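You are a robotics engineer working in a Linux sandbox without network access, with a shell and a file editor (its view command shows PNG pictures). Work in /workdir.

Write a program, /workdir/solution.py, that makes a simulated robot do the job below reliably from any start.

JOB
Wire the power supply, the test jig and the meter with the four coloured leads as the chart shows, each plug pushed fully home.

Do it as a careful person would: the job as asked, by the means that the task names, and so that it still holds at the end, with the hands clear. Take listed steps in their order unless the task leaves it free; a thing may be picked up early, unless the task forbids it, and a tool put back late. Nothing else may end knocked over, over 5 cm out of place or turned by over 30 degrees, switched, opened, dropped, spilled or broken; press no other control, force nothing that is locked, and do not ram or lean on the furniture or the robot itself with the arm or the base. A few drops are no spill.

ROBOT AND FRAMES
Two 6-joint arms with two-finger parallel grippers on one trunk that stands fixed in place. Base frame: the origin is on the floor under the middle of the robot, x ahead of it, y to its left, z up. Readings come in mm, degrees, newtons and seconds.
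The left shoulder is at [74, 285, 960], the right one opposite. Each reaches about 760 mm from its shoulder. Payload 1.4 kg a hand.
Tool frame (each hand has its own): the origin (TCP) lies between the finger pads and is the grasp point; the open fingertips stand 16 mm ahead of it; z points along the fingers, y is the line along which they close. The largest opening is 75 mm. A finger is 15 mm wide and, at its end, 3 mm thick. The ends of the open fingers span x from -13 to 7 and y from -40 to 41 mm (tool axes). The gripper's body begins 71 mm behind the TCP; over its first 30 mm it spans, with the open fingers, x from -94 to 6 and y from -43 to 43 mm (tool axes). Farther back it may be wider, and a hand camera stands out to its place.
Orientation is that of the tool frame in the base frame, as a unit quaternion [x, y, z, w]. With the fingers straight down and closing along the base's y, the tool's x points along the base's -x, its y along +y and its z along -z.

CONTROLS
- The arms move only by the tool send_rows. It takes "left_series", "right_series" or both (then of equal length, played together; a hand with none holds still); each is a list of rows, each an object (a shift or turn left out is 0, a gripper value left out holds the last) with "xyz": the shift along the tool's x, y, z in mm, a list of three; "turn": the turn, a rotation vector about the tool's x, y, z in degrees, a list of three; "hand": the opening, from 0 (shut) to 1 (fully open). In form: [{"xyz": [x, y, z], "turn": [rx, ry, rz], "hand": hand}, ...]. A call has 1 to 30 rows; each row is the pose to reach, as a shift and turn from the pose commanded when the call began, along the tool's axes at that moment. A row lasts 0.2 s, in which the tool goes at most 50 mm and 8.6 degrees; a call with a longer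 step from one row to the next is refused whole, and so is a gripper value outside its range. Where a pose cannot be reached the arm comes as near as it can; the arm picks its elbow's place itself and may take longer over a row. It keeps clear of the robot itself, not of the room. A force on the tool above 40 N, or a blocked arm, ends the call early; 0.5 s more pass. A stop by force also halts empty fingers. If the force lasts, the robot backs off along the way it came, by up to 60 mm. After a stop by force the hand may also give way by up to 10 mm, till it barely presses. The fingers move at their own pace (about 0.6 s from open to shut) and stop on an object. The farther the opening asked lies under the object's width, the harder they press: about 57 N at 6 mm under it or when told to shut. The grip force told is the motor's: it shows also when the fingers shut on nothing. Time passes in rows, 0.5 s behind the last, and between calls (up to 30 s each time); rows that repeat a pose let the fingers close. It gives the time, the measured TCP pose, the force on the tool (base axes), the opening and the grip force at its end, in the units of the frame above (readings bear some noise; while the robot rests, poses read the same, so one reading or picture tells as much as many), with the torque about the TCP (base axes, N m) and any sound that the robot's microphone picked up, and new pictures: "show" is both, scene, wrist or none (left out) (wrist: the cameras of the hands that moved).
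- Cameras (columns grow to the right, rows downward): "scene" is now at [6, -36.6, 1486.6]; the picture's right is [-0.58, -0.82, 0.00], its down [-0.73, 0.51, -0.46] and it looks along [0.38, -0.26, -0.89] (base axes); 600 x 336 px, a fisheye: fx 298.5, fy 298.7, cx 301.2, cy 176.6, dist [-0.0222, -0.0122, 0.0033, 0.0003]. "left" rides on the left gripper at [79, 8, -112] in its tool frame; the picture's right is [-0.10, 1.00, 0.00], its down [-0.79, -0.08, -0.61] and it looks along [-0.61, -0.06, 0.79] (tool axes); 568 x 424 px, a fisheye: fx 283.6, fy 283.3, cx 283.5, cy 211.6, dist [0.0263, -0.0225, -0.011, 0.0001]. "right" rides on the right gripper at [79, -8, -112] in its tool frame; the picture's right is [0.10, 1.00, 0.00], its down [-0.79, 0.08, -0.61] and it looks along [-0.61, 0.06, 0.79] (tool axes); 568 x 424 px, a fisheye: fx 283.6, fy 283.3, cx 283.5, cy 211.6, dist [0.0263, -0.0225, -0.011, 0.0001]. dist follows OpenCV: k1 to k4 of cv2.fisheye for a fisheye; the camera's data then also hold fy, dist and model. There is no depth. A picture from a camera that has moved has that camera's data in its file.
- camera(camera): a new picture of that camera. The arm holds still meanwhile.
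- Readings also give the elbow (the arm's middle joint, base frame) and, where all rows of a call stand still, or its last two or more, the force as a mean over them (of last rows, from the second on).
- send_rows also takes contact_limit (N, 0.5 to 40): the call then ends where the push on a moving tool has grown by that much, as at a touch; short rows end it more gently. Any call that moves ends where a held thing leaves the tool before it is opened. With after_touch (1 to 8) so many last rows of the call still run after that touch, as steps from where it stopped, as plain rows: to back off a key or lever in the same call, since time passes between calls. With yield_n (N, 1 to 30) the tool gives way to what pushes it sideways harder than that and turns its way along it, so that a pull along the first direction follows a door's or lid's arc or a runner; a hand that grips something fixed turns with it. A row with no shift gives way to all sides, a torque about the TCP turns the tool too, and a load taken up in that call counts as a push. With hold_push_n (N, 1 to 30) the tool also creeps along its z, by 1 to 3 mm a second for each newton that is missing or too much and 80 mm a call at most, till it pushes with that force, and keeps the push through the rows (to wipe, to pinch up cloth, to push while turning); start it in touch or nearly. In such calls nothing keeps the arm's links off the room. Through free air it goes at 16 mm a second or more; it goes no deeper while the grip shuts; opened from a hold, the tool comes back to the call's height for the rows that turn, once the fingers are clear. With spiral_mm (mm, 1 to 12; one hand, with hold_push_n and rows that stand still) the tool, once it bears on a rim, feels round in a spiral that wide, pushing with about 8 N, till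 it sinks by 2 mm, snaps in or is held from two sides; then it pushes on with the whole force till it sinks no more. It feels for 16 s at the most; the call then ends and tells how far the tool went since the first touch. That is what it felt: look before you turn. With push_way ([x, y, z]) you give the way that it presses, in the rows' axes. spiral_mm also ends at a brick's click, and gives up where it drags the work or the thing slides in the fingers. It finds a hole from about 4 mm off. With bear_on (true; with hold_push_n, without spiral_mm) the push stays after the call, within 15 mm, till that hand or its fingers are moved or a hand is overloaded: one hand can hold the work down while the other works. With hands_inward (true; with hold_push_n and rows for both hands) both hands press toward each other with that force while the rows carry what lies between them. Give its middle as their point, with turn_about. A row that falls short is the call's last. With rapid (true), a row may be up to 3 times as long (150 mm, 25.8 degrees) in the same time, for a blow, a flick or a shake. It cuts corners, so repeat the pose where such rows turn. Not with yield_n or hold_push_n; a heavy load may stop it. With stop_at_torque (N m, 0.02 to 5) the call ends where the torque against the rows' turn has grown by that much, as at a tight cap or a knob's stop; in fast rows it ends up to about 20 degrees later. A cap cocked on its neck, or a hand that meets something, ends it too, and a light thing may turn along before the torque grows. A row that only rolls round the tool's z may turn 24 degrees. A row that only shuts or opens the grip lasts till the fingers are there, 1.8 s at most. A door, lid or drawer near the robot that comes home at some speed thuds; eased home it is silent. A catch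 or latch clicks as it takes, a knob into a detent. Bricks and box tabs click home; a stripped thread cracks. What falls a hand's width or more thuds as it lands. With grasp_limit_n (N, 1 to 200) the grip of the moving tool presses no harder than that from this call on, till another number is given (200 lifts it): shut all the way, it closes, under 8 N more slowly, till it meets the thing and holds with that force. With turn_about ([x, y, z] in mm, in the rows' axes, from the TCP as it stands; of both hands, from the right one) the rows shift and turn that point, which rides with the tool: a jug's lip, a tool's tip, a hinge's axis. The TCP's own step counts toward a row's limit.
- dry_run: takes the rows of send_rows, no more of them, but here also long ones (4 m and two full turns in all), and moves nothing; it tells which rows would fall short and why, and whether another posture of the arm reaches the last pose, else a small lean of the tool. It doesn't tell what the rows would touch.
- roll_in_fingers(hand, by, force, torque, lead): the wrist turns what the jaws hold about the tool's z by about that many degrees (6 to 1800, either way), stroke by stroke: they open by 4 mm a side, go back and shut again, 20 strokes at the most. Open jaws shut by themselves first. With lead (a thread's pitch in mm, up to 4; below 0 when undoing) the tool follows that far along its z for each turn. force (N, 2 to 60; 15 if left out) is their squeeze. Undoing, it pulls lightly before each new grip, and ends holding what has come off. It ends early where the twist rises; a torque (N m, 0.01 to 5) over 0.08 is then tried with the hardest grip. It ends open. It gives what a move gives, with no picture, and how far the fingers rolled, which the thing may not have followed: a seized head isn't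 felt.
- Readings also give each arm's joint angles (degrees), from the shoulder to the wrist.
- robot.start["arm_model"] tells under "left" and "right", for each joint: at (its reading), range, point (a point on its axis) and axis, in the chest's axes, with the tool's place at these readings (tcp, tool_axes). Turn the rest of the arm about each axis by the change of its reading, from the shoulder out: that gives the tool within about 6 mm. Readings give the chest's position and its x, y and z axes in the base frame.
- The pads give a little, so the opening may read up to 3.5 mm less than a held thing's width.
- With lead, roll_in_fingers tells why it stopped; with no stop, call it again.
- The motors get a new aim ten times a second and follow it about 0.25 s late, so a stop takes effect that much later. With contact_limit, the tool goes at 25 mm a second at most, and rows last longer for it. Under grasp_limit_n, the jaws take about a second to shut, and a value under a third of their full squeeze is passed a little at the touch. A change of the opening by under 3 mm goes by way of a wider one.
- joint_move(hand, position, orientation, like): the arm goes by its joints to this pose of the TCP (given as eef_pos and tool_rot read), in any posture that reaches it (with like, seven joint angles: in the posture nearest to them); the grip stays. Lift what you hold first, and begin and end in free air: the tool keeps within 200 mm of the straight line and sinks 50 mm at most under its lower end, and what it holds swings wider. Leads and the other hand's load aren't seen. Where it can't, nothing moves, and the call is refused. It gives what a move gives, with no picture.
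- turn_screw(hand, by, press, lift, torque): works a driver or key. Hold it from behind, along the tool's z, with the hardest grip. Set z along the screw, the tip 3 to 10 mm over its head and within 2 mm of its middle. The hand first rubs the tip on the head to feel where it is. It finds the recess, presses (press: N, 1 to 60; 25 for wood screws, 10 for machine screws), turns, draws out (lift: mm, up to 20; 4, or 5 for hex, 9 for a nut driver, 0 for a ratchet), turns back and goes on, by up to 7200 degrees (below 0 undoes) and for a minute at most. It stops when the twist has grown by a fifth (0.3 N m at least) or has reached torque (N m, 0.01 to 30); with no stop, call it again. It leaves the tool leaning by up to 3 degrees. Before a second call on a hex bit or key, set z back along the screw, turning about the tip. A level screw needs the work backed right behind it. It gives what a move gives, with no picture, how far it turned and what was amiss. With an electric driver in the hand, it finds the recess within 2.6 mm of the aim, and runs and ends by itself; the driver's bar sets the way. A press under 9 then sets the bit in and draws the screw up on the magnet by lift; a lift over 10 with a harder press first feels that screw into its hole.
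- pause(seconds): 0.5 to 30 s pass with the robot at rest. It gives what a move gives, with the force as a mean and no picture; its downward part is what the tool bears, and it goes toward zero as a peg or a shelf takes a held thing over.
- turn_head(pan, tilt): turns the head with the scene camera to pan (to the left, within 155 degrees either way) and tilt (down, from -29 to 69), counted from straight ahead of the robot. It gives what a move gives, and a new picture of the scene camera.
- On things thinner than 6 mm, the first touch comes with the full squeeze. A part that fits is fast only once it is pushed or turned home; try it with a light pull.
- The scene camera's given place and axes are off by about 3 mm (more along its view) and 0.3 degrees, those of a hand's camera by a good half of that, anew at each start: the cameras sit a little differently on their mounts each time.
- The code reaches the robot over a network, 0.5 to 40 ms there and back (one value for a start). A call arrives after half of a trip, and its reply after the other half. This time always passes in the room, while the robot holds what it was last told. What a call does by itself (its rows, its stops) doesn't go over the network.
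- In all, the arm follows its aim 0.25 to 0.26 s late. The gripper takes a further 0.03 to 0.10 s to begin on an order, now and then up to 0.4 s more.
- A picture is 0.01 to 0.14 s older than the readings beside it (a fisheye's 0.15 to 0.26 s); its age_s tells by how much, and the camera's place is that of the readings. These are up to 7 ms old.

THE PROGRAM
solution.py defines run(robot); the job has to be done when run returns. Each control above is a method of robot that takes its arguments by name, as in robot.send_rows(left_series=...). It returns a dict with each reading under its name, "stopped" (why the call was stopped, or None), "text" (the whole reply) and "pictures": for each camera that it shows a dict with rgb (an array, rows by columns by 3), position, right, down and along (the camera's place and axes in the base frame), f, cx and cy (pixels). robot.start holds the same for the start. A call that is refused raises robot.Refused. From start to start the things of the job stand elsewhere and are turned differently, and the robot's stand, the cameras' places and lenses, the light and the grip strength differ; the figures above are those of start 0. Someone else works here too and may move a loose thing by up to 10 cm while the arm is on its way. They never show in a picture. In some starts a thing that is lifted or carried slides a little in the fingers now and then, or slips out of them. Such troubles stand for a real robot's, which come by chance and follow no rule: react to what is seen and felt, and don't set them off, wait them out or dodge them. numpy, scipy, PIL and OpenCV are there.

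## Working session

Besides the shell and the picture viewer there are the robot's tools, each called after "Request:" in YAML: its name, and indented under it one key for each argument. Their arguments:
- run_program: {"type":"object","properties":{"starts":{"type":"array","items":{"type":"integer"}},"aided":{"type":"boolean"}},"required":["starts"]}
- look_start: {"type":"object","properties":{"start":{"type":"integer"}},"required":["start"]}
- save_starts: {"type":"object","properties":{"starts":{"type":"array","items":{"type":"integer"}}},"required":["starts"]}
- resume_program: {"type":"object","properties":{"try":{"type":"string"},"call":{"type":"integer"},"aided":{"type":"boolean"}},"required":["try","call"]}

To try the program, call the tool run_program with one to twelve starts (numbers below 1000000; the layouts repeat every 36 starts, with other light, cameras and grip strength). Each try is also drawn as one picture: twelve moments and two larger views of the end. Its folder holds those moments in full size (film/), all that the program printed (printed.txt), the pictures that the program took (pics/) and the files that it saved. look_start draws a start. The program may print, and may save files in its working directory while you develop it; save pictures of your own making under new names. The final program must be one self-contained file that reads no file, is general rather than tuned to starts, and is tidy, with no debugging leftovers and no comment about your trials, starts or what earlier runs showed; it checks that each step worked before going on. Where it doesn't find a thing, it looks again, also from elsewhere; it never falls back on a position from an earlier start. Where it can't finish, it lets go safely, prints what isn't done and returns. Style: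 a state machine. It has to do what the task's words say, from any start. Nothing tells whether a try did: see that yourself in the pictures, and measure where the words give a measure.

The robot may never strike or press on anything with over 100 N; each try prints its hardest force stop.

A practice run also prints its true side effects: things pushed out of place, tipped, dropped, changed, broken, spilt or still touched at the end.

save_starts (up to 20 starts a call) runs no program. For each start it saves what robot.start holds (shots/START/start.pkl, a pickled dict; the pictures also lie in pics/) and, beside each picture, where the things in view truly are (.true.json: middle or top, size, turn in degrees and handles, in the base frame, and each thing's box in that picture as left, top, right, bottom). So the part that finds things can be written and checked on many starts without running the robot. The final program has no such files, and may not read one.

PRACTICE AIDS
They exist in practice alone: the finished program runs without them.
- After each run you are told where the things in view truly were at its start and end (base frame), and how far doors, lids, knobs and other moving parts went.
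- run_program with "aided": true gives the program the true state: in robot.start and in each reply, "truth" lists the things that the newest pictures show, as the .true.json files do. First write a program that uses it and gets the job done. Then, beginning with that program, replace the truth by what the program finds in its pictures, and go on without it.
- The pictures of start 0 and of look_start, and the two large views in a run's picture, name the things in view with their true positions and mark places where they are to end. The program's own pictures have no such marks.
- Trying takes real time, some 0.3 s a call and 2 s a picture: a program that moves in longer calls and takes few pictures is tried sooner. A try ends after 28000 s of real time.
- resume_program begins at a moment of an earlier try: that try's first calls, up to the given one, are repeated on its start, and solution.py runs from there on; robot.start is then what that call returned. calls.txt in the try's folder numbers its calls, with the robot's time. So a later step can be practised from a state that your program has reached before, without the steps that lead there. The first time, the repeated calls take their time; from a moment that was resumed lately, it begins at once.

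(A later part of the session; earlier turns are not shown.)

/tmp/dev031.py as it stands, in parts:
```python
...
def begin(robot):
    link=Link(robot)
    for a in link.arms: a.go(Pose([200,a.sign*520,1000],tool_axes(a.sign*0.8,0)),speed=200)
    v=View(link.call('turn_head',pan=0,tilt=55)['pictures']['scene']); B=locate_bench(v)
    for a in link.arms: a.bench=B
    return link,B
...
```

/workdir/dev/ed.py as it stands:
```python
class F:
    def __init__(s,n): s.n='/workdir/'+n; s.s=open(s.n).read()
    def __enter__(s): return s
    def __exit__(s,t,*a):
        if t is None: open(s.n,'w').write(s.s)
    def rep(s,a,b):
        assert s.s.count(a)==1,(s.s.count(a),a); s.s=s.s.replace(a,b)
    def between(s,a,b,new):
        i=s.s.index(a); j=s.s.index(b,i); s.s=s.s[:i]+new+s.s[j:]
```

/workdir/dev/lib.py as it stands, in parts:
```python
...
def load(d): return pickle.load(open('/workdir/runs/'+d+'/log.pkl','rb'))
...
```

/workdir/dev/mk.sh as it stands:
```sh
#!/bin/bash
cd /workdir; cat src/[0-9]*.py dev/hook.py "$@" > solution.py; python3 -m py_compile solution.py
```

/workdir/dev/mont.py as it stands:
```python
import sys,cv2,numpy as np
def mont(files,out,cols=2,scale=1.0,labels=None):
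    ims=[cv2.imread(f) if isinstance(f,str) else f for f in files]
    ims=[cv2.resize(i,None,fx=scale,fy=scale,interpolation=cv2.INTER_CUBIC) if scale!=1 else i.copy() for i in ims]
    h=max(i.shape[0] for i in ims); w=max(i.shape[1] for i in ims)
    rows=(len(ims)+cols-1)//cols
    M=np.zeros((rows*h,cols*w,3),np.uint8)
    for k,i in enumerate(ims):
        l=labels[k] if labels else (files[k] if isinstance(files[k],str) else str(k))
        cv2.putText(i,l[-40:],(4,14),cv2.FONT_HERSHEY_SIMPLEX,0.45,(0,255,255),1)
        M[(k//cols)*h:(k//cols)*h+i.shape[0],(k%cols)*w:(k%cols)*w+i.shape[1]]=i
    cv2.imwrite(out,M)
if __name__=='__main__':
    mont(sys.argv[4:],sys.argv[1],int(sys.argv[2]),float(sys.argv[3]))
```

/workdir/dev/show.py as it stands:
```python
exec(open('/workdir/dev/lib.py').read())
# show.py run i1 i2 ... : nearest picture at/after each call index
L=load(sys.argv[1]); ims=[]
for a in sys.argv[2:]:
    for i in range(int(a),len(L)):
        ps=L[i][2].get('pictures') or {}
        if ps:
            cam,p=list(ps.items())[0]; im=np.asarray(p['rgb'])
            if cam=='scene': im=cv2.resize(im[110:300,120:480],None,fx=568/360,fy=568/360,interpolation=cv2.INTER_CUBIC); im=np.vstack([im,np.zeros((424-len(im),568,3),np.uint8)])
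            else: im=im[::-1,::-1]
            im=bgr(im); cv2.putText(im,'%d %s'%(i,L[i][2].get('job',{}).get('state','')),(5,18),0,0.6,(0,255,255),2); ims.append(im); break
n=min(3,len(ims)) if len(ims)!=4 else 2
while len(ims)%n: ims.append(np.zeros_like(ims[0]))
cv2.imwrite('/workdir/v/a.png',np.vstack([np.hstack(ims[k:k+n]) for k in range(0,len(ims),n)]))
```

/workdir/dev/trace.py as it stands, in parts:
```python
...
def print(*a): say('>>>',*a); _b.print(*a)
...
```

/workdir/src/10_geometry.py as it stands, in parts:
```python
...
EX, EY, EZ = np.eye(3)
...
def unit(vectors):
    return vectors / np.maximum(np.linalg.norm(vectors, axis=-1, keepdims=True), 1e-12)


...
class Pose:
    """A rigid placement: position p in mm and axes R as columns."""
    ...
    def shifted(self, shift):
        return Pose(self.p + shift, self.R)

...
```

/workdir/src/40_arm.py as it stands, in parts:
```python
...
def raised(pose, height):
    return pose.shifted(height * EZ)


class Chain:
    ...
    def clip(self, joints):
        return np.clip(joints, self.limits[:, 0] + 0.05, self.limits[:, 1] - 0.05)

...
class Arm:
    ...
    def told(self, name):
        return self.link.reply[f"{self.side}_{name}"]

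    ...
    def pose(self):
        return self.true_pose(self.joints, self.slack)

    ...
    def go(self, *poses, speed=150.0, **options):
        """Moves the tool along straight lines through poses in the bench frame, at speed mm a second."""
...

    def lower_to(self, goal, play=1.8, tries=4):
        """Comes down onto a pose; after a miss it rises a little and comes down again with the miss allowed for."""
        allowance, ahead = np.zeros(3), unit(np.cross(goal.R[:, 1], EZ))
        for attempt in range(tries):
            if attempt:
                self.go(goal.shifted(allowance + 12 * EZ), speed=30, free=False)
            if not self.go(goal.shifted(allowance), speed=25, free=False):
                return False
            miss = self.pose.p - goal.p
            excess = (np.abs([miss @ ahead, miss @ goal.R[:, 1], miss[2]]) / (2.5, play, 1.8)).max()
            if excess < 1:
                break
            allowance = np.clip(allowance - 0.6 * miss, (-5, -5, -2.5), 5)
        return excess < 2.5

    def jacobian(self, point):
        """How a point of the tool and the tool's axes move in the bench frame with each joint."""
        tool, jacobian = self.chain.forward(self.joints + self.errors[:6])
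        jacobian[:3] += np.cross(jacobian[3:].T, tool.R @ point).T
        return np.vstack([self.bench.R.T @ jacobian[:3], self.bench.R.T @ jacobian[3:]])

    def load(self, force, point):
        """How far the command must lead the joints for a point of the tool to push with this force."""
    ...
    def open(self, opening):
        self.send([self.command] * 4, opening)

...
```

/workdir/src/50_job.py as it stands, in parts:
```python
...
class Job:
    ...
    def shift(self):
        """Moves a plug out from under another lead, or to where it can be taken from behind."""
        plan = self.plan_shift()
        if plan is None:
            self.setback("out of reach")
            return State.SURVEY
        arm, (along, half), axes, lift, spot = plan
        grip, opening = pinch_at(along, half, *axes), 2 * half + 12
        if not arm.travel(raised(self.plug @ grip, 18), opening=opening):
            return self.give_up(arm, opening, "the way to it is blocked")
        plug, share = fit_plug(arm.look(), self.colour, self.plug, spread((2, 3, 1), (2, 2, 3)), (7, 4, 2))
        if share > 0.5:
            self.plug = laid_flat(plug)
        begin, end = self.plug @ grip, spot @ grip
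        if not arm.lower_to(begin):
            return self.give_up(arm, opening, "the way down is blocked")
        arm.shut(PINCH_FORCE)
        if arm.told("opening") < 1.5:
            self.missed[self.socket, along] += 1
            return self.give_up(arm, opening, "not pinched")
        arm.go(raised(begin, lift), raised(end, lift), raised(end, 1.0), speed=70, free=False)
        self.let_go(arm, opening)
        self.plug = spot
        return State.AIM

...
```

```bash
cd /workdir && grep -v "     look\| F " runs/044_start777/trace.txt | cut -c1-190 | sed -n 1,135p
```

```text
== START None None None i 0
   bench [538.42   1.25 742.4 ]
== CALIBRATE None None None i 4
   find black 0.80[-214 250 0] 0.78[-205 102 0] 0.44[-306 -296 -90] 0.38[-304 -224 82] 0.32[-149 -607 0]
   find red 0.57[-51 211 -15] 0.52[-100 70 -15]
   find blue 0.54[-91 -120 -15] 0.51[-57 27 -15] 0.18[-208 55 180]
   find yellow 0.45[-177 -365 -22] 0.41[-117 -227 -22] 0.19[-302 -313 -60] 0.18[-317 -297 -83] 0.14[-306 -202 75]
   find black 0.76[-207 103 7] 0.63[-214 254 7] 0.27[-162 601 -83] 0.27[-303 187 -60] 0.24[-258 110 15]
   fit_plug black [-213.3 252.8 6.6] hd 3 d [0.2 -1.3 0.4] [4.2 2.0 -4.1] share 0.95 loc True
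   scramble black [-213 253 3]
   fit_plug black [-212.2 252.0 8.0] hd 4 d [1.0 -0.9 1.8] [3.5 1.4 0.1] share 0.93 loc True
   lower False 7 [0.9 -0.1 5.1]
>>> black plug for 0 V: the way down is blocked
   scrambled black [-212 252 4]
   find black 0.79[-212 251 0] 0.60[-205 104 7] 0.40[-301 97 90] 0.30[-272 95 -173] 0.26[-296 242 -173]
   fit_plug black [-204.5 102.4 6.5] hd 3 d [-0.0 -1.7 0.4] [3.4 2.6 -4.3] share 0.98 loc True
   scramble black [-204 102 3]
   fit_plug black [-204.7 102.5 6.9] hd 3 d [-0.2 0.2 0.8] [0.6 -0.8 -0.1] share 0.95 loc True
   lower True 7 [1.1 -0.7 2.6]
   scrambled black [-220 191 3]
   find yellow 0.63[-116 -226 -22] 0.61[-176 -363 -22] 0.20[-231 -336 -15] 0.19[-255 -327 -15] 0.18[-175 -212 165]
   fit_plug yellow [-176.7 -364.1 6.5] hd -24 d [0.0 -1.0 0.3] [-2.2 2.7 -1.6] share 0.91 loc True
   scramble yellow [-177 -364 -24]
   fit_plug yellow [-175.8 -364.3 6.5] hd -24 d [0.9 0.2 0.4] [-0.3 -0.8 0.2] share 0.95 loc True
   lower True 1 [-0.6 -0.4 0.1]
   scrambled yellow [-129 -300 -98]
   find yellow 0.69[-115 -296 -38] 0.61[-118 -229 -60] 0.22[-210 -245 165] 0.21[-178 -257 158] 0.20[-144 -167 112]
   fit_plug yellow [-113.4 -297.2 6.4] hd -40 d [1.8 -0.2 0.3] [3.4 1.7 -2.2] share 0.98 loc True
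   scramble yellow [-113 -297 -40]
   fit_plug yellow [-114.4 -296.9 7.0] hd -42 d [-0.9 -0.4 0.8] [0.5 0.1 -2.2] share 1.00 loc True
   lower True 1 [-0.3 -0.2 -0.0]
   scrambled yellow [-81 -365 -121]
   find red 0.73[-53 207 -30] 0.69[-132 80 -38] 0.26[-130 241 7]
   fit_plug red [-53.6 208.6 6.6] hd -29 d [-0.8 1.0 0.4] [-1.5 1.5 1.3] share 0.98 loc True
   scramble red [-54 209 -29]
   fit_plug red [-53.3 208.7 6.8] hd -28 d [0.3 0.2 0.7] [-0.2 -1.2 0.3] share 1.00 loc True
   lower True 3 [-0.4 -0.9 0.8]
   scrambled red [-35 135 -33]
   find red 0.70[-48 144 -53] 0.70[-142 83 -45] 0.20[-98 182 -30] 0.19[-173 204 0] 0.18[-140 196 -22]
   fit_plug red [-141.2 84.1 6.7] hd -40 d [0.3 1.5 0.5] [-1.0 4.9 5.0] share 0.84 loc True
   scramble red [-141 84 -40]
   fit_plug red [-141.5 84.4 8.1] hd -40 d [-0.4 0.1 1.9] [-0.6 0.2 0.2] share 0.95 loc True
   lower True 7 [-4.2 2.2 2.7]
   scrambled red [-193 152 -20]
== SURVEY None None None i 125
   find black 0.79[-214 250 -8] 0.77[-235 182 0] 0.31[-147 -608 7] 0.30[-309 310 105] 0.28[-147 608 7]
   find red 0.50[-156 139 -15] 0.49[-50 144 -45] 0.28[-240 181 -8] 0.20[-297 178 75]
   find blue 0.53[-91 -119 -15] 0.51[-57 27 -15] 0.15[-163 58 7]
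   find yellow 0.45[-83 -229 -53] 0.43[-64 -360 -53]
   loose {'black': ['[-214 250 -8]', '[-235 182 0]'], 'red': ['[-156 139 -15]', '[-50 144 -45]'], 'blue': ['[-91 -119 -15]', '[-57 27 -15]'], 'yellow': ['[-83 -229 -53]', '[-64 -360 -53]']}
== CHOOSE None None None i 128
== AIM black IN - left i 128
   find black 0.74[-213 252 -8] 0.54[-234 185 7] 0.34[-295 172 7] 0.28[-296 255 180] 0.25[-300 272 -8]
   fit_plug black [-234.0 189.2 6.6] hd 18 d [0.7 3.7 0.4] [4.2 2.0 10.2] share 0.44 loc True
   clutter 129 behind 108 lean -7
== SHIFT black IN - left i 131
   fit_plug black [-232.8 189.4 6.7] hd 17 d [1.2 -0.1 0.6] [3.7 0.8 -0.7] share 0.53 loc True
   lower True 7 [0.2 1.2 2.6]
   shifted to [-184 247 18]
== AIM black IN - left i 146
   find black 0.57[-195 235 30] 0.43[-213 252 -8] 0.33[-294 234 -15] 0.31[-294 211 -8] 0.29[-260 208 -158]
   fit_plug black [-193.8 234.3 6.4] hd 27 d [0.8 -0.9 0.2] [3.8 0.4 -3.3] share 0.84 loc True
   clutter 72 behind 31 lean -8
== SHIFT black IN - left i 149
   fit_plug black [-192.9 233.4 6.4] hd 25 d [0.4 -1.2 0.2] [0.2 -1.5 -1.5] share 0.98 loc True
   lower False 7 [0.2 1.3 5.5]
>>> black plug for IN -: the way down is blocked
   shifted to [-193 233 25]
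== AIM black IN - left i 162
   find black 0.53[-195 235 30] 0.51[-213 251 -8] 0.32[-304 204 97] 0.29[-253 198 30] 0.29[-257 195 -143]
   fit_plug black [-194.7 233.9 6.6] hd 27 d [-0.1 -0.8 0.5] [3.0 2.8 -3.1] share 0.77 loc True
   clutter 71 behind 25 lean -8
== SHIFT black IN - left i 165
   fit_plug black [-192.7 234.4 6.5] hd 25 d [2.0 -0.5 0.4] [0.2 -2.0 -1.8] share 0.98 loc True
   lower False 7 [-1.8 -0.1 5.7]
>>> black plug for IN -: the way down is blocked
   shifted to [-193 234 25]
== SURVEY black IN - left i 178
   find black 0.78[-214 250 -8] 0.70[-195 232 23] 0.34[-304 166 -143] 0.33[-152 -609 -8] 0.30[-309 310 105]
   find red 0.49[-139 122 -45] 0.49[-48 139 -83]
   find blue 0.53[-91 -119 -15] 0.50[-57 27 -15] 0.15[-174 57 7]
   find yellow 0.45[-83 -229 -53] 0.44[-62 -363 -53]
   loose {'black': ['[-214 250 -8]', '[-195 232 23]'], 'red': ['[-139 122 -45]', '[-48 139 -83]'], 'blue': ['[-91 -119 -15]', '[-57 27 -15]'], 'yellow': ['[-83 -229 -53]', '[-62 -363 -53]']}
== CHOOSE black IN - left i 181
== AIM black 0 V left i 181
   find black 0.63[-194 234 30] 0.56[-213 251 -8] 0.29[-319 264 172] 0.28[-255 196 -143] 0.26[-165 598 -83]
   fit_plug black [-193.6 233.9 6.5] hd 27 d [0.4 -0.2 0.4] [2.1 1.6 -3.4] share 0.84 loc True
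   clutter 71 behind 21 lean -8
== AIM black 0 V left i 184
   find black 0.62[-194 235 30] 0.57[-213 251 -8] 0.32[-306 206 105] 0.29[-273 194 53] 0.28[-257 195 -143]
   fit_plug black [-194.1 233.9 6.6] hd 27 d [-0.3 -1.0 0.4] [2.2 2.0 -3.4] share 0.88 loc True
   clutter 74 behind 22 lean -8
== SHIFT black 0 V left i 187
   fit_plug black [-192.2 233.6 6.5] hd 25 d [1.5 -1.0 0.3] [0.3 -1.8 -1.7] share 0.98 loc True
   lower False 7 [-0.5 -0.1 5.7]
>>> black plug for 0 V: the way down is blocked
   shifted to [-192 234 25]
== AIM black 0 V left i 200
   find black 0.58[-213 251 -8] 0.54[-195 235 30] 0.32[-257 195 -143] 0.31[-303 198 97] 0.29[-273 194 53]
   fit_plug black [-211.9 252.1 6.5] hd -6 d [1.2 1.2 0.4] [-4.2 2.2 1.3] share 0.84 loc True
   clutter 79 behind 0 lean -8
== AIM black 0 V left i 203
   find black 0.62[-212 251 -8] 0.57[-194 235 30] 0.28[-255 196 -143] 0.26[-259 189 23] 0.25[-319 218 97]
   fit_plug black [-211.8 251.5 6.8] hd -6 d [-0.1 0.5 0.7] [-0.1 3.8 1.0] share 0.89 loc True
   clutter 82 behind 0 lean -7
== SHIFT black 0 V left i 206
   fit_plug black [-211.3 252.2 6.8] hd -5 d [0.4 0.7 0.7] [-0.7 0.5 1.0] share 0.93 loc True
   lower False 7 [2.1 -0.1 7.2]
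>>> black plug for 0 V: the way down is blocked
   shifted to [-211 252 -5]
== AIM black 0 V left i 220
   find black 0.62[-195 234 30] 0.57[-211 251 -8] 0.27[-255 196 -143] 0.26[-319 219 97] 0.25[-299 158 -67]
   fit_plug black [-193.4 233.9 6.6] hd 27 d [1.7 -0.7 0.4] [2.3 1.7 -3.2] share 0.84 loc True
   clutter 72 behind 17 lean -8
== AIM black 0 V left i 223
   find black 0.59[-195 235 30] 0.55[-213 251 -8] 0.32[-290 176 -53] 0.31[-257 195 -143] 0.29[-253 198 30]
   fit_plug black [-194.2 234.0 6.6] hd 26 d [0.4 -0.9 0.4] [2.3 3.4 -3.6] share 0.86 loc True
   clutter 78 behind 19 lean -8
== SHIFT black 0 V left i 226
   fit_plug black [-192.7 234.1 6.4] hd 26 d [1.4 -0.6 0.3] [0.3 -2.0 -0.6] share 0.86 loc True
   lower False 7 [0.2 -0.2 5.7]
>>> black plug for 0 V: the way down is blocked
   shifted to [-193 234 26]
== SURVEY black 0 V left i 239
   find black 0.78[-214 250 -8] 0.67[-195 232 23] 0.33[-149 -606 0] 0.33[-304 166 -143] 0.30[-301 332 90]
   find red 0.49[-139 122 -45] 0.48[-48 139 -83]
   find blue 0.53[-91 -119 -15] 0.51[-58 27 -15] 0.15[-172 57 7]
   find yellow 0.44[-83 -229 -53] 0.43[-64 -360 -53]
   loose {'black': ['[-214 250 -8]', '[-149 -606 0]'], 'red': ['[-139 122 -45]', '[-48 139 -83]'], 'blue': ['[-91 -119 -15]', '[-58 27 -15]'], 'yellow': ['[-83 -229 -53]', '[-64 -360 -53]']}
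== CHOOSE black 0 V left i 242
== AIM black IN - right i 242
   find black 0.25[-81 -233 -45] 0.23[-137 -602 82] 0.21[-69 -354 -38] 0.14[-82 -330 -22] 0.12[-126 -325 158]
   find black 0.27[-299 -332 -83] 0.25[-300 -297 -60] 0.23[-118 -598 82] 0.22[-49 14 -8] 0.21[-66 28 -8]
   find black 0.21[-56 -352 15] 0.17[-24 -294 -112] 0.13[-92 -625 15] 0.12[-57 -624 15] 0.12[-219 -625 180]
>>> black plug for IN -: not where it was seen
```

```bash
cd /workdir && grep -v "     look\| F " runs/044_start774/trace.txt | cut -c1-220 | grep -n -B9 -A1 ">>>" | cut -d- -f2- | sed -n 1,90p
```

```text
   find black 0.79[-163 365 15] 0.78[-120 222 15] 0.35[-145 597 -83] 0.32[-171 206 -158] 0.30[-130 -605 -8]
   find red 0.54[-88 151 -30] 0.50[-170 24 -30] 0.15[-169 209 135]
   find blue 0.54[-51 -55 -30] 0.53[-137 -189 -38] 0.22[-180 25 23] 0.15[-225 -133 -45]
   find yellow 0.45[-88 -268 15] 0.44[-123 -112 23]
   find blue 0.75[-135 -190 -38] 0.67[-50 -56 -30] 0.25[-169 28 23] 0.24[-111 -13 142]
   fit_plug blue [-50.0 -55.9 6.5] hd -31 d [0.3 0.3 0.4] [-2.4 3.4 -1.3] share 0.86 loc True
   scramble blue [-50 -56 -31]
   fit_plug blue [-50.2 -55.5 7.1] hd -30 d [-0.4 0.2 1.0] [-1.3 1.6 1.0] share 0.83 loc True
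   lower True 7 [-0.1 0.6 3.6]
13:>>> blue plug for C: not pinched
   scrambled blue [-50 -55 -30]
-
   loose {'yellow': ['[-88 -268 15]', '[-118 -118 15]']}
== CHOOSE blue C right i 392
== AIM yellow A right i 392
   find yellow 0.65[-85 -269 15] 0.59[-117 -116 23] 0.26[-181 -143 7] 0.23[-225 -144 23] 0.19[-142 -289 7]
   fit_plug yellow [-116.7 -117.0 6.4] hd 21 d [-0.6 -1.1 0.3] [3.3 3.2 -1.4] share 0.88 loc True
   clutter 69 behind 0 lean -8
== SHIFT yellow A right i 395
   fit_plug yellow [-116.1 -117.4 6.5] hd 20 d [0.4 -0.6 0.4] [-0.1 -1.3 -1.3] share 0.95 loc True
   lower False 7 [1.5 0.4 5.0]
236:>>> yellow plug for A: the way down is blocked
   shifted to [-116 -117 20]
== AIM yellow A right i 408
   find yellow 0.66[-86 -272 7] 0.56[-117 -116 23] 0.23[-186 -144 7] 0.19[-149 -275 30] 0.17[-215 -293 -8]
   fit_plug yellow [-116.7 -116.9 6.4] hd 21 d [-0.5 -1.1 0.3] [4.6 3.2 -1.8] share 0.84 loc True
   clutter 63 behind 0 lean -8
== SHIFT yellow A right i 411
   fit_plug yellow [-116.1 -117.5 6.5] hd 19 d [0.4 -0.7 0.3] [-0.4 -1.1 -1.5] share 0.80 loc True
   lower False 7 [-0.9 -0.3 5.2]
245:>>> yellow plug for A: the way down is blocked
   shifted to [-116 -117 19]
-
   lower True 7 [0.8 -0.0 2.7]
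   shifted to [-150 -87 22]
== AIM yellow A right i 484
   find yellow 0.68[-134 -86 38] 0.21[-195 -135 38] 0.21[-74 -249 -173] 0.19[-209 -231 -45] 0.19[-84 -254 30]
   fit_plug yellow [-134.0 -86.7 6.5] hd 36 d [-0.8 -0.4 0.3] [1.9 2.8 -1.7] share 0.98 loc True
   clutter 0 behind 0 lean -2
== GRASP yellow A right i 489
   fit_plug yellow [-133.2 -86.6 6.5] hd 36 d [0.7 -0.4 0.4] [0.1 -0.5 -0.0] share 1.00 loc True
   lower False 1 [-2.4 -1.0 1.7]
293:>>> yellow plug for A: the way down is blocked
   ! 491 ['stopped in row 7 (right hand): the force on the tool passed its limit at 40 N (the readings are from after the stop); the commanded pose is now the me']
   held [-2.7 -0.4 -1.0] open 30.2
== AIM yellow A right i 495
   find yellow 0.66[-134 -86 38] 0.19[-134 -266 -8] 0.19[-198 -138 38] 0.18[-82 -272 -143] 0.18[-43 -252 -165]
   fit_plug yellow [-133.9 -86.7 6.5] hd 36 d [-0.8 -0.4 0.3] [2.4 2.8 -1.9] share 0.98 loc True
   clutter 0 behind 0 lean -8
== GRASP yellow A right i 500
   fit_plug yellow [-133.1 -86.9 6.6] hd 36 d [0.6 -0.6 0.5] [-0.2 -0.7 -0.0] share 0.98 loc True
   lower False 1 [-1.4 -1.0 1.7]
303:>>> yellow plug for A: the way down is blocked
   ! 502 ['stopped in row 7 (right hand): the force on the tool passed its limit at 40 N (the readings are from after the stop); the commanded pose is now the me']
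-
   loose {'yellow': ['[-135 -88 30]']}
== CHOOSE yellow A right i 509
== AIM yellow A right i 509
   find yellow 0.66[-134 -86 38] 0.21[-187 -130 -143] 0.19[-182 -127 30] 0.19[-133 -264 0] 0.19[-50 -255 -158]
   fit_plug yellow [-134.0 -86.7 6.6] hd 36 d [-0.8 -0.4 0.4] [3.1 2.1 -1.8] share 0.98 loc True
   clutter 0 behind 0 lean -8
== GRASP yellow A right i 514
   fit_plug yellow [-133.1 -86.7 6.4] hd 36 d [0.7 -0.5 0.3] [-0.3 -0.9 0.0] share 1.00 loc True
   lower False 1 [-1.2 -0.6 1.7]
317:>>> yellow plug for A: the way down is blocked
   ! 516 ['stopped in row 7 (right hand): the force on the tool passed its limit at 40 N (the readings are from after the stop); the commanded pose is now the me']
```

```bash
cd /workdir && python3 - <<'E'
exec(open('/workdir/dev/lib.py').read())
def show(run,a,b,side):
    L=load(run)
    for i in range(a,b):
        n,k,r=L[i]
        if n!='send_rows': print(i,n); continue
        P=Pose(*r['state'][side]['pose'])
        print(i,n,'tips',P(16*EZ),'z',P.R[:,2],'F',r[side+'_ft_force'],'T',r[side+'_ft_torque'],'q',r[side+'_joint angles'],'lag',np.degrees(r['lag'][1]).round(1),r.get('stopped'),r[side+'_elbow'])
show('044_start777',150,162,'left')
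print()
show('044_start774',396,408,'right')
print()
show('044_start774',489,495,'right')
E
python3 dev/show.py 044_start774 394 398 488 490 499 501
```

```text
150 dry_run
151 send_rows tips [-225.29  219.01   15.68] z [ 0.15  0.08 -0.98] F [1.8, 1.1, 3.6] T [0.0, 0.1, -0.1] q [16.0, 21.7, 0.0, 133.4, 20.6, 97.4, 39.3] lag [ 0.6  0.3  0.8 -0.2  0.6  0.7] None [172.9, 267.0, 1205.0]
152 camera
153 send_rows tips [-225.77  218.39    6.97] z [ 0.15  0.07 -0.99] F [0.2, 1.4, 10.9] T [-0.05, 0.01, 0.13] q [16.1, 23.6, 0.0, 133.5, 18.5, 96.8, 37.1] lag [ 0.6  2.   1.2 -2.5 -0.5 -0.2] None [181.0, 264.8, 1201.9]
154 send_rows tips [-225.57  218.9    11.15] z [ 0.16  0.08 -0.98] F [2.3, 1.8, -4.9] T [-0.06, -0.05, -0.08] q [16.2, 22.6, 0.0, 133.5, 19.4, 97.4, 38.0] lag [ 0.5 -1.4 -0.2  0.5  0.5  0.6] None [177.0, 266.3, 1203.9]
155 send_rows tips [-225.56  217.67    6.58] z [ 0.15  0.07 -0.99] F [-0.9, 2.5, 14.3] T [-0.18, -0.07, 0.16] q [16.3, 23.6, 0.0, 133.6, 18.4, 97.0, 37.3] lag [ 0.5  2.5  1.2 -2.9 -0.5 -0.3] None [180.8, 265.1, 1202.1]
156 send_rows tips [-223.41  219.6    12.09] z [ 0.16  0.07 -0.98] F [1.4, -1.6, -3.7] T [-0.07, -0.06, -0.08] q [15.6, 22.4, 0.0, 133.5, 19.1, 97.2, 37.4] lag [-0.1 -1.2 -0.3  0.9  0.7  1.1] None [175.9, 267.9, 1204.1]
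157 send_rows tips [-225.15  219.39    6.66] z [ 0.16  0.07 -0.98] F [1.4, 1.7, 14.4] T [0.02, 0.07, -0.02] q [16.0, 23.3, 0.0, 133.9, 17.9, 97.0, 37.5] lag [ 0.7  2.8  0.8 -2.4 -0.7  1. ] None [179.9, 265.9, 1202.0]
158 send_rows tips [-223.21  218.66   12.52] z [ 0.16  0.07 -0.98] F [0.1, 2.1, -5.1] T [-0.05, -0.02, -0.09] q [16.0, 22.3, 0.0, 133.4, 19.3, 97.2, 37.8] lag [ 0.9 -1.2 -1.1  0.7  0.7  0.9] None [176.0, 267.0, 1203.8]
159 send_rows tips [-225.26  219.48    6.72] z [ 0.16  0.08 -0.98] F [-0.1, 2.6, 15.0] T [-0.13, 0.06, 0.0] q [16.1, 23.4, 0.0, 133.9, 18.1, 97.4, 37.9] lag [ 0.8  2.7  1.  -2.7  0.5  0.9] None [180.0, 264.9, 1201.9]
160 send_rows tips [-225.24  219.47    6.74] z [ 0.16  0.08 -0.98] F [0.3, 3.0, 15.3] T [-0.21, -0.02, -0.02] q [16.1, 23.4, 0.0, 133.9, 18.1, 97.4, 37.9] lag [ 0.7  2.7  0.9 -2.6  0.4  0.7] None [180.0, 264.9, 1201.9]
161 send_rows tips [-222.48  218.61   69.76] z [ 0.17  0.08 -0.98] F [-1.9, -1.8, -4.6] T [0.05, -0.1, 0.12] q [15.7, 12.5, 0.0, 129.2, 33.1, 97.3, 37.6] lag [-0.3 -1.2 -0.7  0.4 -0.6 -0.8] None [134.0, 278.9, 1218.1]

396 dry_run
397 send_rows tips [-161.07 -132.27   18.29] z [ 0.16  0.06 -0.99] F [1.1, -1.0, 3.7] T [0.01, 0.13, -0.05] q [23.5, 22.6, 0.0, 130.4, 16.4, 89.1, 5.2] lag [ 0.3  0.8  0.9 -1.2  0.8 -0.6] None [171.0, -251.9, 1203.9]
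398 camera
399 send_rows tips [-163.07 -134.05    6.19] z [ 0.15  0.06 -0.99] F [-2.1, 0.6, 11.4] T [-0.14, 0.2, -0.11] q [23.1, 24.8, 0.0, 131.0, 14.1, 89.3, 5.2] lag [-0.5  2.   0.9 -2.9  0.8 -0.9] None [180.1, -249.0, 1200.0]
400 send_rows tips [-156.67 -132.22   11.73] z [ 0.17  0.06 -0.98] F [-1.0, 0.0, -4.3] T [0.16, -0.05, -0.03] q [23.0, 24.2, 0.0, 129.9, 14.8, 89.5, 5.2] lag [-0.5 -1.6 -0.7  0.6  0.6 -0.9] None [177.9, -250.0, 1201.0]
401 send_rows tips [-157.38 -132.28    6.44] z [ 0.16  0.06 -0.98] F [1.1, 0.8, 12.8] T [-0.11, 0.18, -0.13] q [23.2, 25.2, 0.0, 130.2, 13.8, 89.3, 5.2] lag [-0.3  2.3  1.5 -3.1 -0.7 -0.9] None [181.9, -247.9, 1199.1]
402 send_rows tips [-160.82 -133.36   11.04] z [ 0.16  0.06 -0.99] F [4.6, 4.8, -4.0] T [-0.01, -0.16, -0.13] q [23.0, 23.9, 0.0, 130.7, 14.6, 89.1, 5.0] lag [-0.5 -1.5  0.8  0.7 -0.5 -0.8] None [177.0, -250.1, 1200.7]
403 send_rows tips [-162.04 -134.3     6.08] z [ 0.16  0.05 -0.99] F [-1.3, -0.8, 12.4] T [-0.15, 0.17, 0.12] q [23.2, 24.7, 0.0, 131.1, 13.8, 89.5, 5.3] lag [-0.2  2.5  1.1 -3.2  0.6  0.4] None [180.0, -248.9, 1199.9]
404 send_rows tips [-156.06 -131.08   12.85] z [ 0.17  0.07 -0.98] F [1.0, 0.5, -4.6] T [-0.01, -0.12, -0.1] q [23.1, 23.8, 0.0, 130.3, 14.3, 89.2, 5.1] lag [-0.  -1.3 -0.7  0.9 -0.5 -0.9] None [175.9, -250.1, 1201.9]
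405 send_rows tips [-158.75 -132.9     6.2 ] z [ 0.17  0.06 -0.98] F [-1.0, -0.2, 13.2] T [-0.16, 0.19, -0.1] q [23.1, 24.8, 0.0, 131.0, 13.0, 89.4, 5.1] lag [-0.   2.7  0.8 -2.3  0.7 -0.8] None [180.0, -249.0, 1200.0]
406 send_rows tips [-158.7  -132.89    6.2 ] z [ 0.17  0.06 -0.98] F [-0.6, 0.3, 14.0] T [-0.16, 0.16, -0.11] q [23.1, 24.8, 0.0, 131.0, 12.9, 89.4, 5.1] lag [-0.   2.7  0.8 -2.3  0.7 -0.8] None [180.0, -249.0, 1200.0]
407 send_rows tips [-157.69 -132.98   67.39] z [ 0.18  0.06 -0.98] F [-1.3, 0.2, -4.9] T [0.07, -0.11, -0.07] q [22.8, 14.2, 0.0, 127.1, 26.9, 89.3, 4.8] lag [-0.5 -1.2 -1.2  1.  -0.  -0.6] None [138.0, -267.1, 1216.1]

489 send_rows tips [-149.31  -97.09   21.23] z [ 0.6   0.42 -0.68] F [1.2, 0.5, 4.0] T [-0.08, 0.13, -0.07] q [26.4, 17.2, 0.0, 162.3, -46.9, 82.6, -3.7] lag [ 0.1  0.9  0.8 -2.  -0.2 -0.4] None [147.9, -256.2, 1212.0]
490 camera
491 send_rows tips [-148.57  -96.61    8.11] z [ 0.6   0.42 -0.68] F [-1.1, 0.1, 0.6] T [-0.13, 0.09, -0.06] q [25.9, 22.7, 0.0, 162.2, -52.5, 82.3, -4.4] lag [ 0.  0.  0. -0.  0.  0.] stopped in row 7 (right hand): the force on the tool passed its limit at 40 N (the readings are from after the stop); the commanded pose is now the measured one [169.9, -247.0, 1204.0]
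492 send_rows tips [-148.66  -96.64    8.19] z [ 0.6   0.42 -0.68] F [-1.2, -0.6, 0.5] T [-0.1, 0.05, -0.05] q [26.0, 22.7, 0.0, 162.2, -52.5, 82.3, -4.4] lag [-0.  0. -0. -0. -0. -0.] None [169.1, -246.8, 1203.9]
493 send_rows tips [-145.58  -95.87   72.31] z [ 0.61  0.43 -0.67] F [-1.5, 2.0, -6.5] T [0.02, -0.12, -0.13] q [25.7, -0.3, 0.0, 159.6, -27.6, 82.1, -4.5] lag [-0.3 -0.9 -0.8  0.7 -0.5 -0.7] None [77.1, -292.1, 1224.0]
494 joint_move
```

View /workdir/v/a.png

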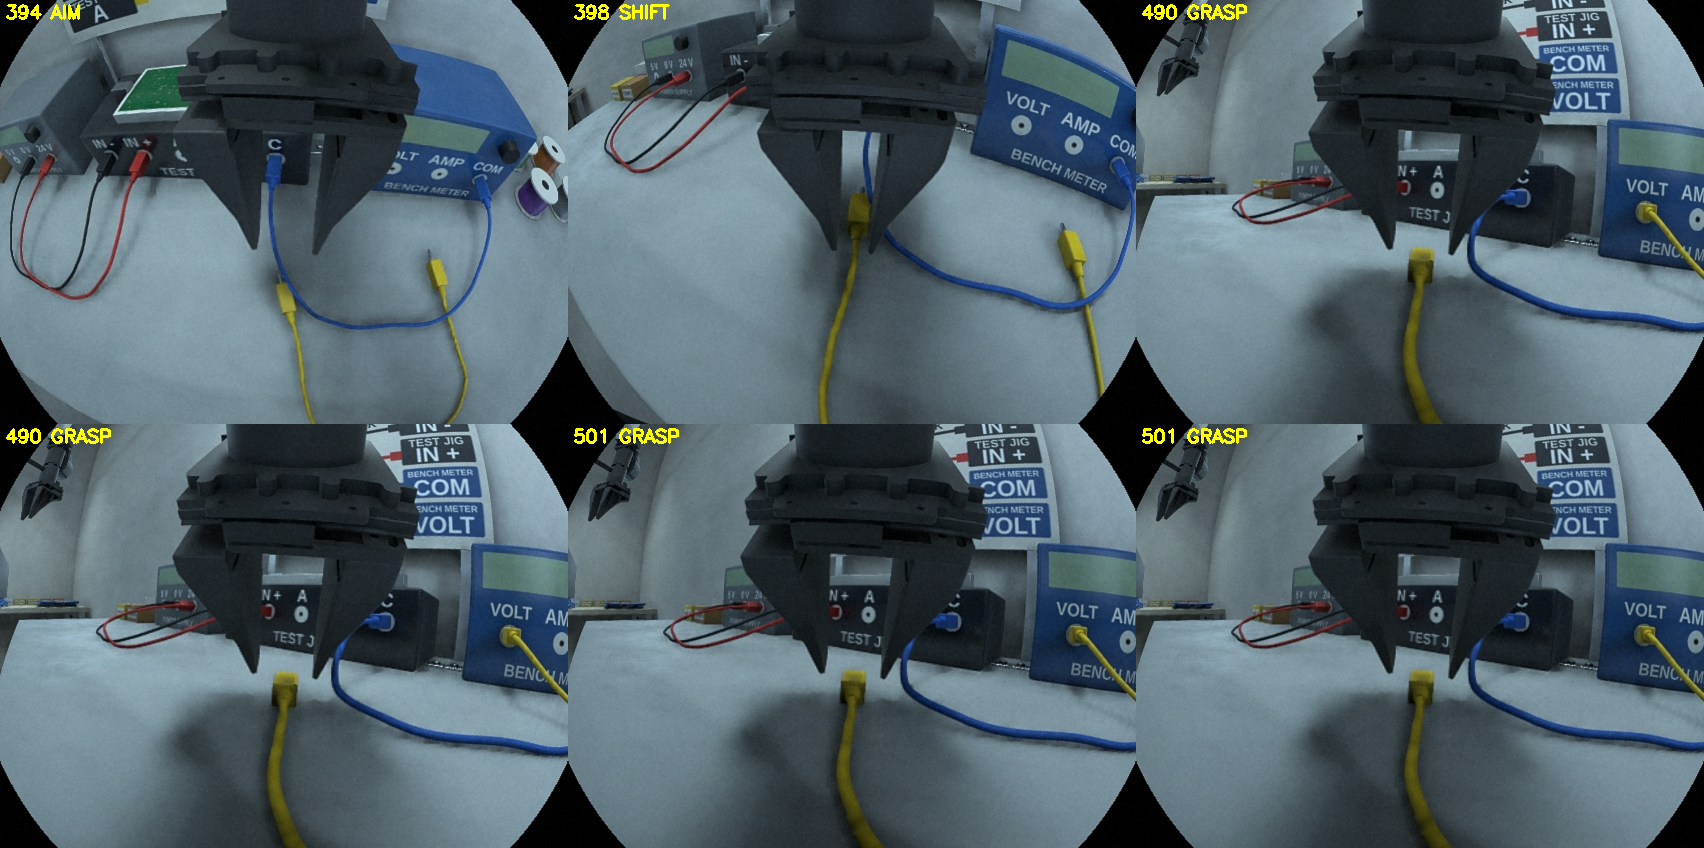

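```bash
cd /workdir && grep -v "     look\| F " runs/044_start777/trace.txt | cut -c1-170 | sed -n 136,200p; python3 - <<'E'
exec(open('/workdir/dev/lib.py').read())
L=load('044_start777'); last=None
for i,(n,k,r) in enumerate(L[:420]):
    if r.get('truth') and r.get('pictures'):
        s=[t['centre'] for t in r['truth'] if 'black' in t['name']]
        if s!=last and len(s)>0: print(i,r.get('job',{}).get('state'),r.get('job',{}).get('colour'),s)
        last=s or last
    if r.get('heard'): print(i,'heard',r['heard'])
E
```

```text
   clutter 0 behind 0 lean 0
== SURVEY black IN - right i 251
   find black 0.78[-214 250 -8] 0.66[-195 232 23] 0.34[-149 -606 0] 0.34[-304 166 -143] 0.28[-302 -410 -75]
   find red 0.49[-139 122 -45] 0.49[-48 139 -83]
   find blue 0.52[-91 -119 -15] 0.51[-58 27 -15] 0.15[-174 57 7]
   find yellow 0.44[-83 -229 -53] 0.44[-62 -363 -53]
   loose {'black': ['[-214 250 -8]', '[-149 -606 0]'], 'red': ['[-139 122 -45]', '[-48 139 -83]'], 'blue': ['[-91 -119 -15]', '[-58 27 -15]'], 'yellow': ['[-83 -229 -53]'
== CHOOSE black IN - right i 254
== AIM red 24 V left i 254
   find red 0.80[-47 138 -75] 0.20[-74 198 -53]
   fit_plug red [-48.4 137.2 6.4] hd -80 d [0.8 -1.8 0.3] [-0.6 1.8 -5.0] share 0.88 loc True
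   clutter 0 behind 0 lean 15
== SHIFT red 24 V left i 261
   fit_plug red [-48.0 137.4 7.6] hd -82 d [-0.1 0.4 1.5] [-1.2 -1.4 -2.3] share 0.94 loc False
   lower True 7 [0.8 0.0 3.2]
   shifted to [-60 137 -80]
== AIM red 24 V left i 279
   find red 0.70[-54 138 -83] 0.52[-138 122 -45] 0.19[-98 224 142]
   fit_plug red [-55.2 137.9 6.4] hd -83 d [-0.5 -1.0 0.2] [-1.9 2.9 -0.1] share 0.86 loc True
   clutter 0 behind 0 lean -0
== SHIFT red 24 V left i 286
   fit_plug red [-56.4 138.8 7.4] hd -85 d [-1.0 -1.1 1.3] [-1.5 -0.7 -2.4] share 0.97 loc True
   lower True 7 [1.2 -0.3 3.1]
   shifted to [-85 138 -83]
== AIM red 24 V left i 304
   find red 0.70[-82 141 -90] 0.65[-139 121 -53] 0.19[-161 273 15] 0.19[-129 242 142] 0.19[-101 213 120]
   fit_plug red [-81.4 139.7 6.3] hd -89 d [1.3 0.3 0.1] [-2.8 2.6 1.1] share 0.86 loc True
   clutter 0 behind 0 lean 0
== GRASP red 24 V left i 309
   fit_plug red [-81.4 139.8 7.1] hd -90 d [-0.0 -0.1 0.9] [-0.4 -0.8 -0.8] share 1.00 loc True
   lower True 1 [2.6 0.4 1.7]
   held [0.7 0.0 -2.0] open 12.0
== LIFT red 24 V left i 313
== MEASURE red 24 V left i 314
   fit_held red tip [-0.0 0.3 0.0] pitch -2.1 [0.69 0.67 0.69 0.85 0.55 0.51] loc True
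   ! 315 ['heard: thud']
   ! 317 ['heard: thud, thud']
== APPROACH red 24 V left i 319
   tip [-3.6 1.6 0.9] seen [-3.6 2.3 1.3] open 11.7
== APPROACH red 24 V left i 322
   tip [-4.2 -0.0 1.1] seen [-4.3 0.4 1.3] open 11.7
== CATCH red 24 V left i 325
   tip [5.5 -0.3 0.2] seen [-4.3 0.4 1.3] open 11.7
== PRESS red 24 V left i 326
   tip [18.3 -0.2 0.6] seen [-4.3 0.4 1.3] open 11.7
== RELEASE red 24 V left i 334
   ! 334 ["left hand out of reach, approached as far as the arm can: row 1 (row 1: the arm can't take that pose from this posture; short by 0.0 mm and 3.0 degree"]
== CHECK red 24 V left i 336
   gap 24 V -1.0 True
== SURVEY red 24 V left i 340
   find black 0.32[-152 -614 -15] 0.30[-300 -413 -75] 0.29[-146 607 7] 0.27[-297 331 82] 0.25[-306 402 75]
   find red 0.47[-172 132 -53]
   find blue 0.53[-91 -119 -15] 0.52[-57 27 -15] 0.14[-172 57 7]
   find yellow 0.44[-83 -229 -53] 0.43[-64 -360 -53]
   loose {'black': ['[-152 -614 -15]', '[-300 -413 -75]'], 'red': ['[-172 132 -53]'], 'blue': ['[-91 -119 -15]', '[-57 27 -15]'], 'yellow': ['[-83 -229 -53]', '[-64 -360 
== CHOOSE red 24 V left i 343
== AIM red IN + left i 343
   find red 0.71[-171 132 -53] 0.23[-205 262 180] 0.21[-279 235 105] 0.21[-140 257 0] 0.20[-93 262 150]
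   fit_plug red [-172.2 131.4 6.5] hd -56 d [-0.8 -1.2 0.4] [-1.7 2.5 -3.5] share 0.88 loc True
   clutter 0 behind 0 lean -8
== GRASP red IN + left i 348
   fit_plug red [-171.1 132.1 7.4] hd -55 d [0.0 1.3 1.2] [0.5 -1.0 0.7] share 1.00 loc True
   lower True 3 [1.5 -0.7 -0.4]
   held [-1.4 0.3 0.6] open 12.0
== LIFT red IN + left i 354
0 START None [[206.0, 171.0, 730.0], [312.0, 251.0, 746.0], [319.0, 101.0, 747.0]]
61 CALIBRATE None [[198.0, 213.0, 723.0], [311.0, 251.0, 746.0], [301.0, 184.0, 747.0]]
109 CALIBRATE None [[199.0, 210.0, 724.0], [311.0, 251.0, 746.0], [303.0, 182.0, 747.0]]
127 SURVEY None [[194.0, 222.0, 722.0], [311.0, 252.0, 747.0], [291.0, 183.0, 747.0]]
148 AIM black [[215.0, 220.0, 732.0], [311.0, 253.0, 746.0], [330.0, 229.0, 747.0]]
281 AIM red [[215.0, 220.0, 732.0], [311.0, 253.0, 746.0], [331.0, 228.0, 747.0]]
306 AIM red [[212.0, 223.0, 730.0], [302.0, 263.0, 746.0], [330.0, 228.0, 747.0]]
315 heard thud
316 MEASURE red [[232.0, 229.0, 593.0], [212.0, 211.0, 382.0], [298.0, 205.0, 748.0]]
317 heard thud, thud
318 MEASURE red [[119.0, 186.0, 28.0], [235.0, 74.0, 6.0], [121.0, 144.0, 52.0]]
331 heard snap
345 AIM red [[119.0, 186.0, 28.0]]
372 heard snap
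386 AIM black [[119.0, 187.0, 28.0], [235.0, 74.0, 6.0]]
392 AIM black [[119.0, 187.0, 28.0], [121.0, 144.0, 52.0]]
397 AIM black [[119.0, 187.0, 28.0], [235.0, 74.0, 6.0], [121.0, 144.0, 52.0]]
403 AIM black [[119.0, 187.0, 28.0], [234.0, 74.0, 6.0], [121.0, 144.0, 52.0]]
408 AIM black [[119.0, 187.0, 28.0], [121.0, 144.0, 52.0]]
```

```bash
cd /workdir && python3 - <<'E'
import sys; sys.path.insert(0,'dev')
from ed import F
with F('src/40_arm.py') as f:
    f.between('''    def lower_to(self''','''    def jacobian(self, point):''','''    def lower_to(self, goal, play=1.8, tries=4):
        """Comes down onto a pose, or stays where the fingers meet the bench or a lead a little above it.

        After a miss the hand rises a little and comes down again with the miss allowed for.
        """
        allowance, ahead = np.zeros(3), unit(np.cross(goal.R[:, 1], EZ))
        unloaded, highest = self.told("ft_force")[2], goal.p[2] + 6.5
        for attempt in range(tries):
            if attempt:
                self.go(goal.shifted(allowance + 12 * EZ), speed=30, free=False)
            done = self.go(goal.shifted(allowance), speed=25, free=False)
            miss = self.pose.p - goal.p
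            pressing = self.told("ft_force")[2] > unloaded + 3
            if (pressing or not done) and goal.p[2] + 1.8 < self.pose.p[2] < highest:
                goal, allowance[2], miss[2] = raised(goal, miss[2]), 0.0, 0.0
            excess = (np.abs([miss @ ahead, miss @ goal.R[:, 1], miss[2]]) / (2.5, play, 1.8)).max()
            if not done or (excess < 1 and self.told("ft_force")[2] < unloaded + 6):
                break
            allowance = np.clip(allowance - 0.6 * miss, (-5, -5, -2.5), 5)
        return excess < 2.5

''')
    f.rep('''            pressing = self.told("ft_force")[2] > unloaded + 3
            if (pressing or not done) and''','''            push = self.told("ft_force")[2] - unloaded
            if (push > 3 or not done) and''')
    f.rep('''(excess < 1 and self.told("ft_force")[2] < unloaded + 6)''','''(excess < 1 and push < 6)''')
with F('src/50_job.py') as f:
    f.rep('''        arm.go(raised(begin, lift), raised(end, lift), raised(end, 1.0), speed=70, free=False)
''','''        floor = max(arm.pose.p[2] - begin.p[2], 0.0)
        arm.go(raised(begin, floor + lift), raised(end, floor + lift), raised(end, floor + 1.0), speed=70, free=False)
''')
E
awk 'length>120{print FILENAME": "FNR}' src/*.py; grep -n "def lower_to" -A22 src/40_arm.py; dev/mk.sh dev/trace.py dev/x_scramble.py
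```

```text
296:    def lower_to(self, goal, play=1.8, tries=4):
297-        """Comes down onto a pose, or stays where the fingers meet the bench or a lead a little above it.
298-
299-        After a miss the hand rises a little and comes down again with the miss allowed for.
300-        """
301-        allowance, ahead = np.zeros(3), unit(np.cross(goal.R[:, 1], EZ))
302-        unloaded, highest = self.told("ft_force")[2], goal.p[2] + 6.5
303-        for attempt in range(tries):
304-            if attempt:
305-                self.go(goal.shifted(allowance + 12 * EZ), speed=30, free=False)
306-            done = self.go(goal.shifted(allowance), speed=25, free=False)
307-            miss = self.pose.p - goal.p
308-            push = self.told("ft_force")[2] - unloaded
309-            if (push > 3 or not done) and goal.p[2] + 1.8 < self.pose.p[2] < highest:
310-                goal, allowance[2], miss[2] = raised(goal, miss[2]), 0.0, 0.0
311-            excess = (np.abs([miss @ ahead, miss @ goal.R[:, 1], miss[2]]) / (2.5, play, 1.8)).max()
312-            if not done or (excess < 1 and push < 6):
313-                break
314-            allowance = np.clip(allowance - 0.6 * miss, (-5, -5, -2.5), 5)
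315-        return excess < 2.5
316-
317-    def jacobian(self, point):
318-        """How a point of the tool and the tool's axes move in the bench frame with each joint."""
```

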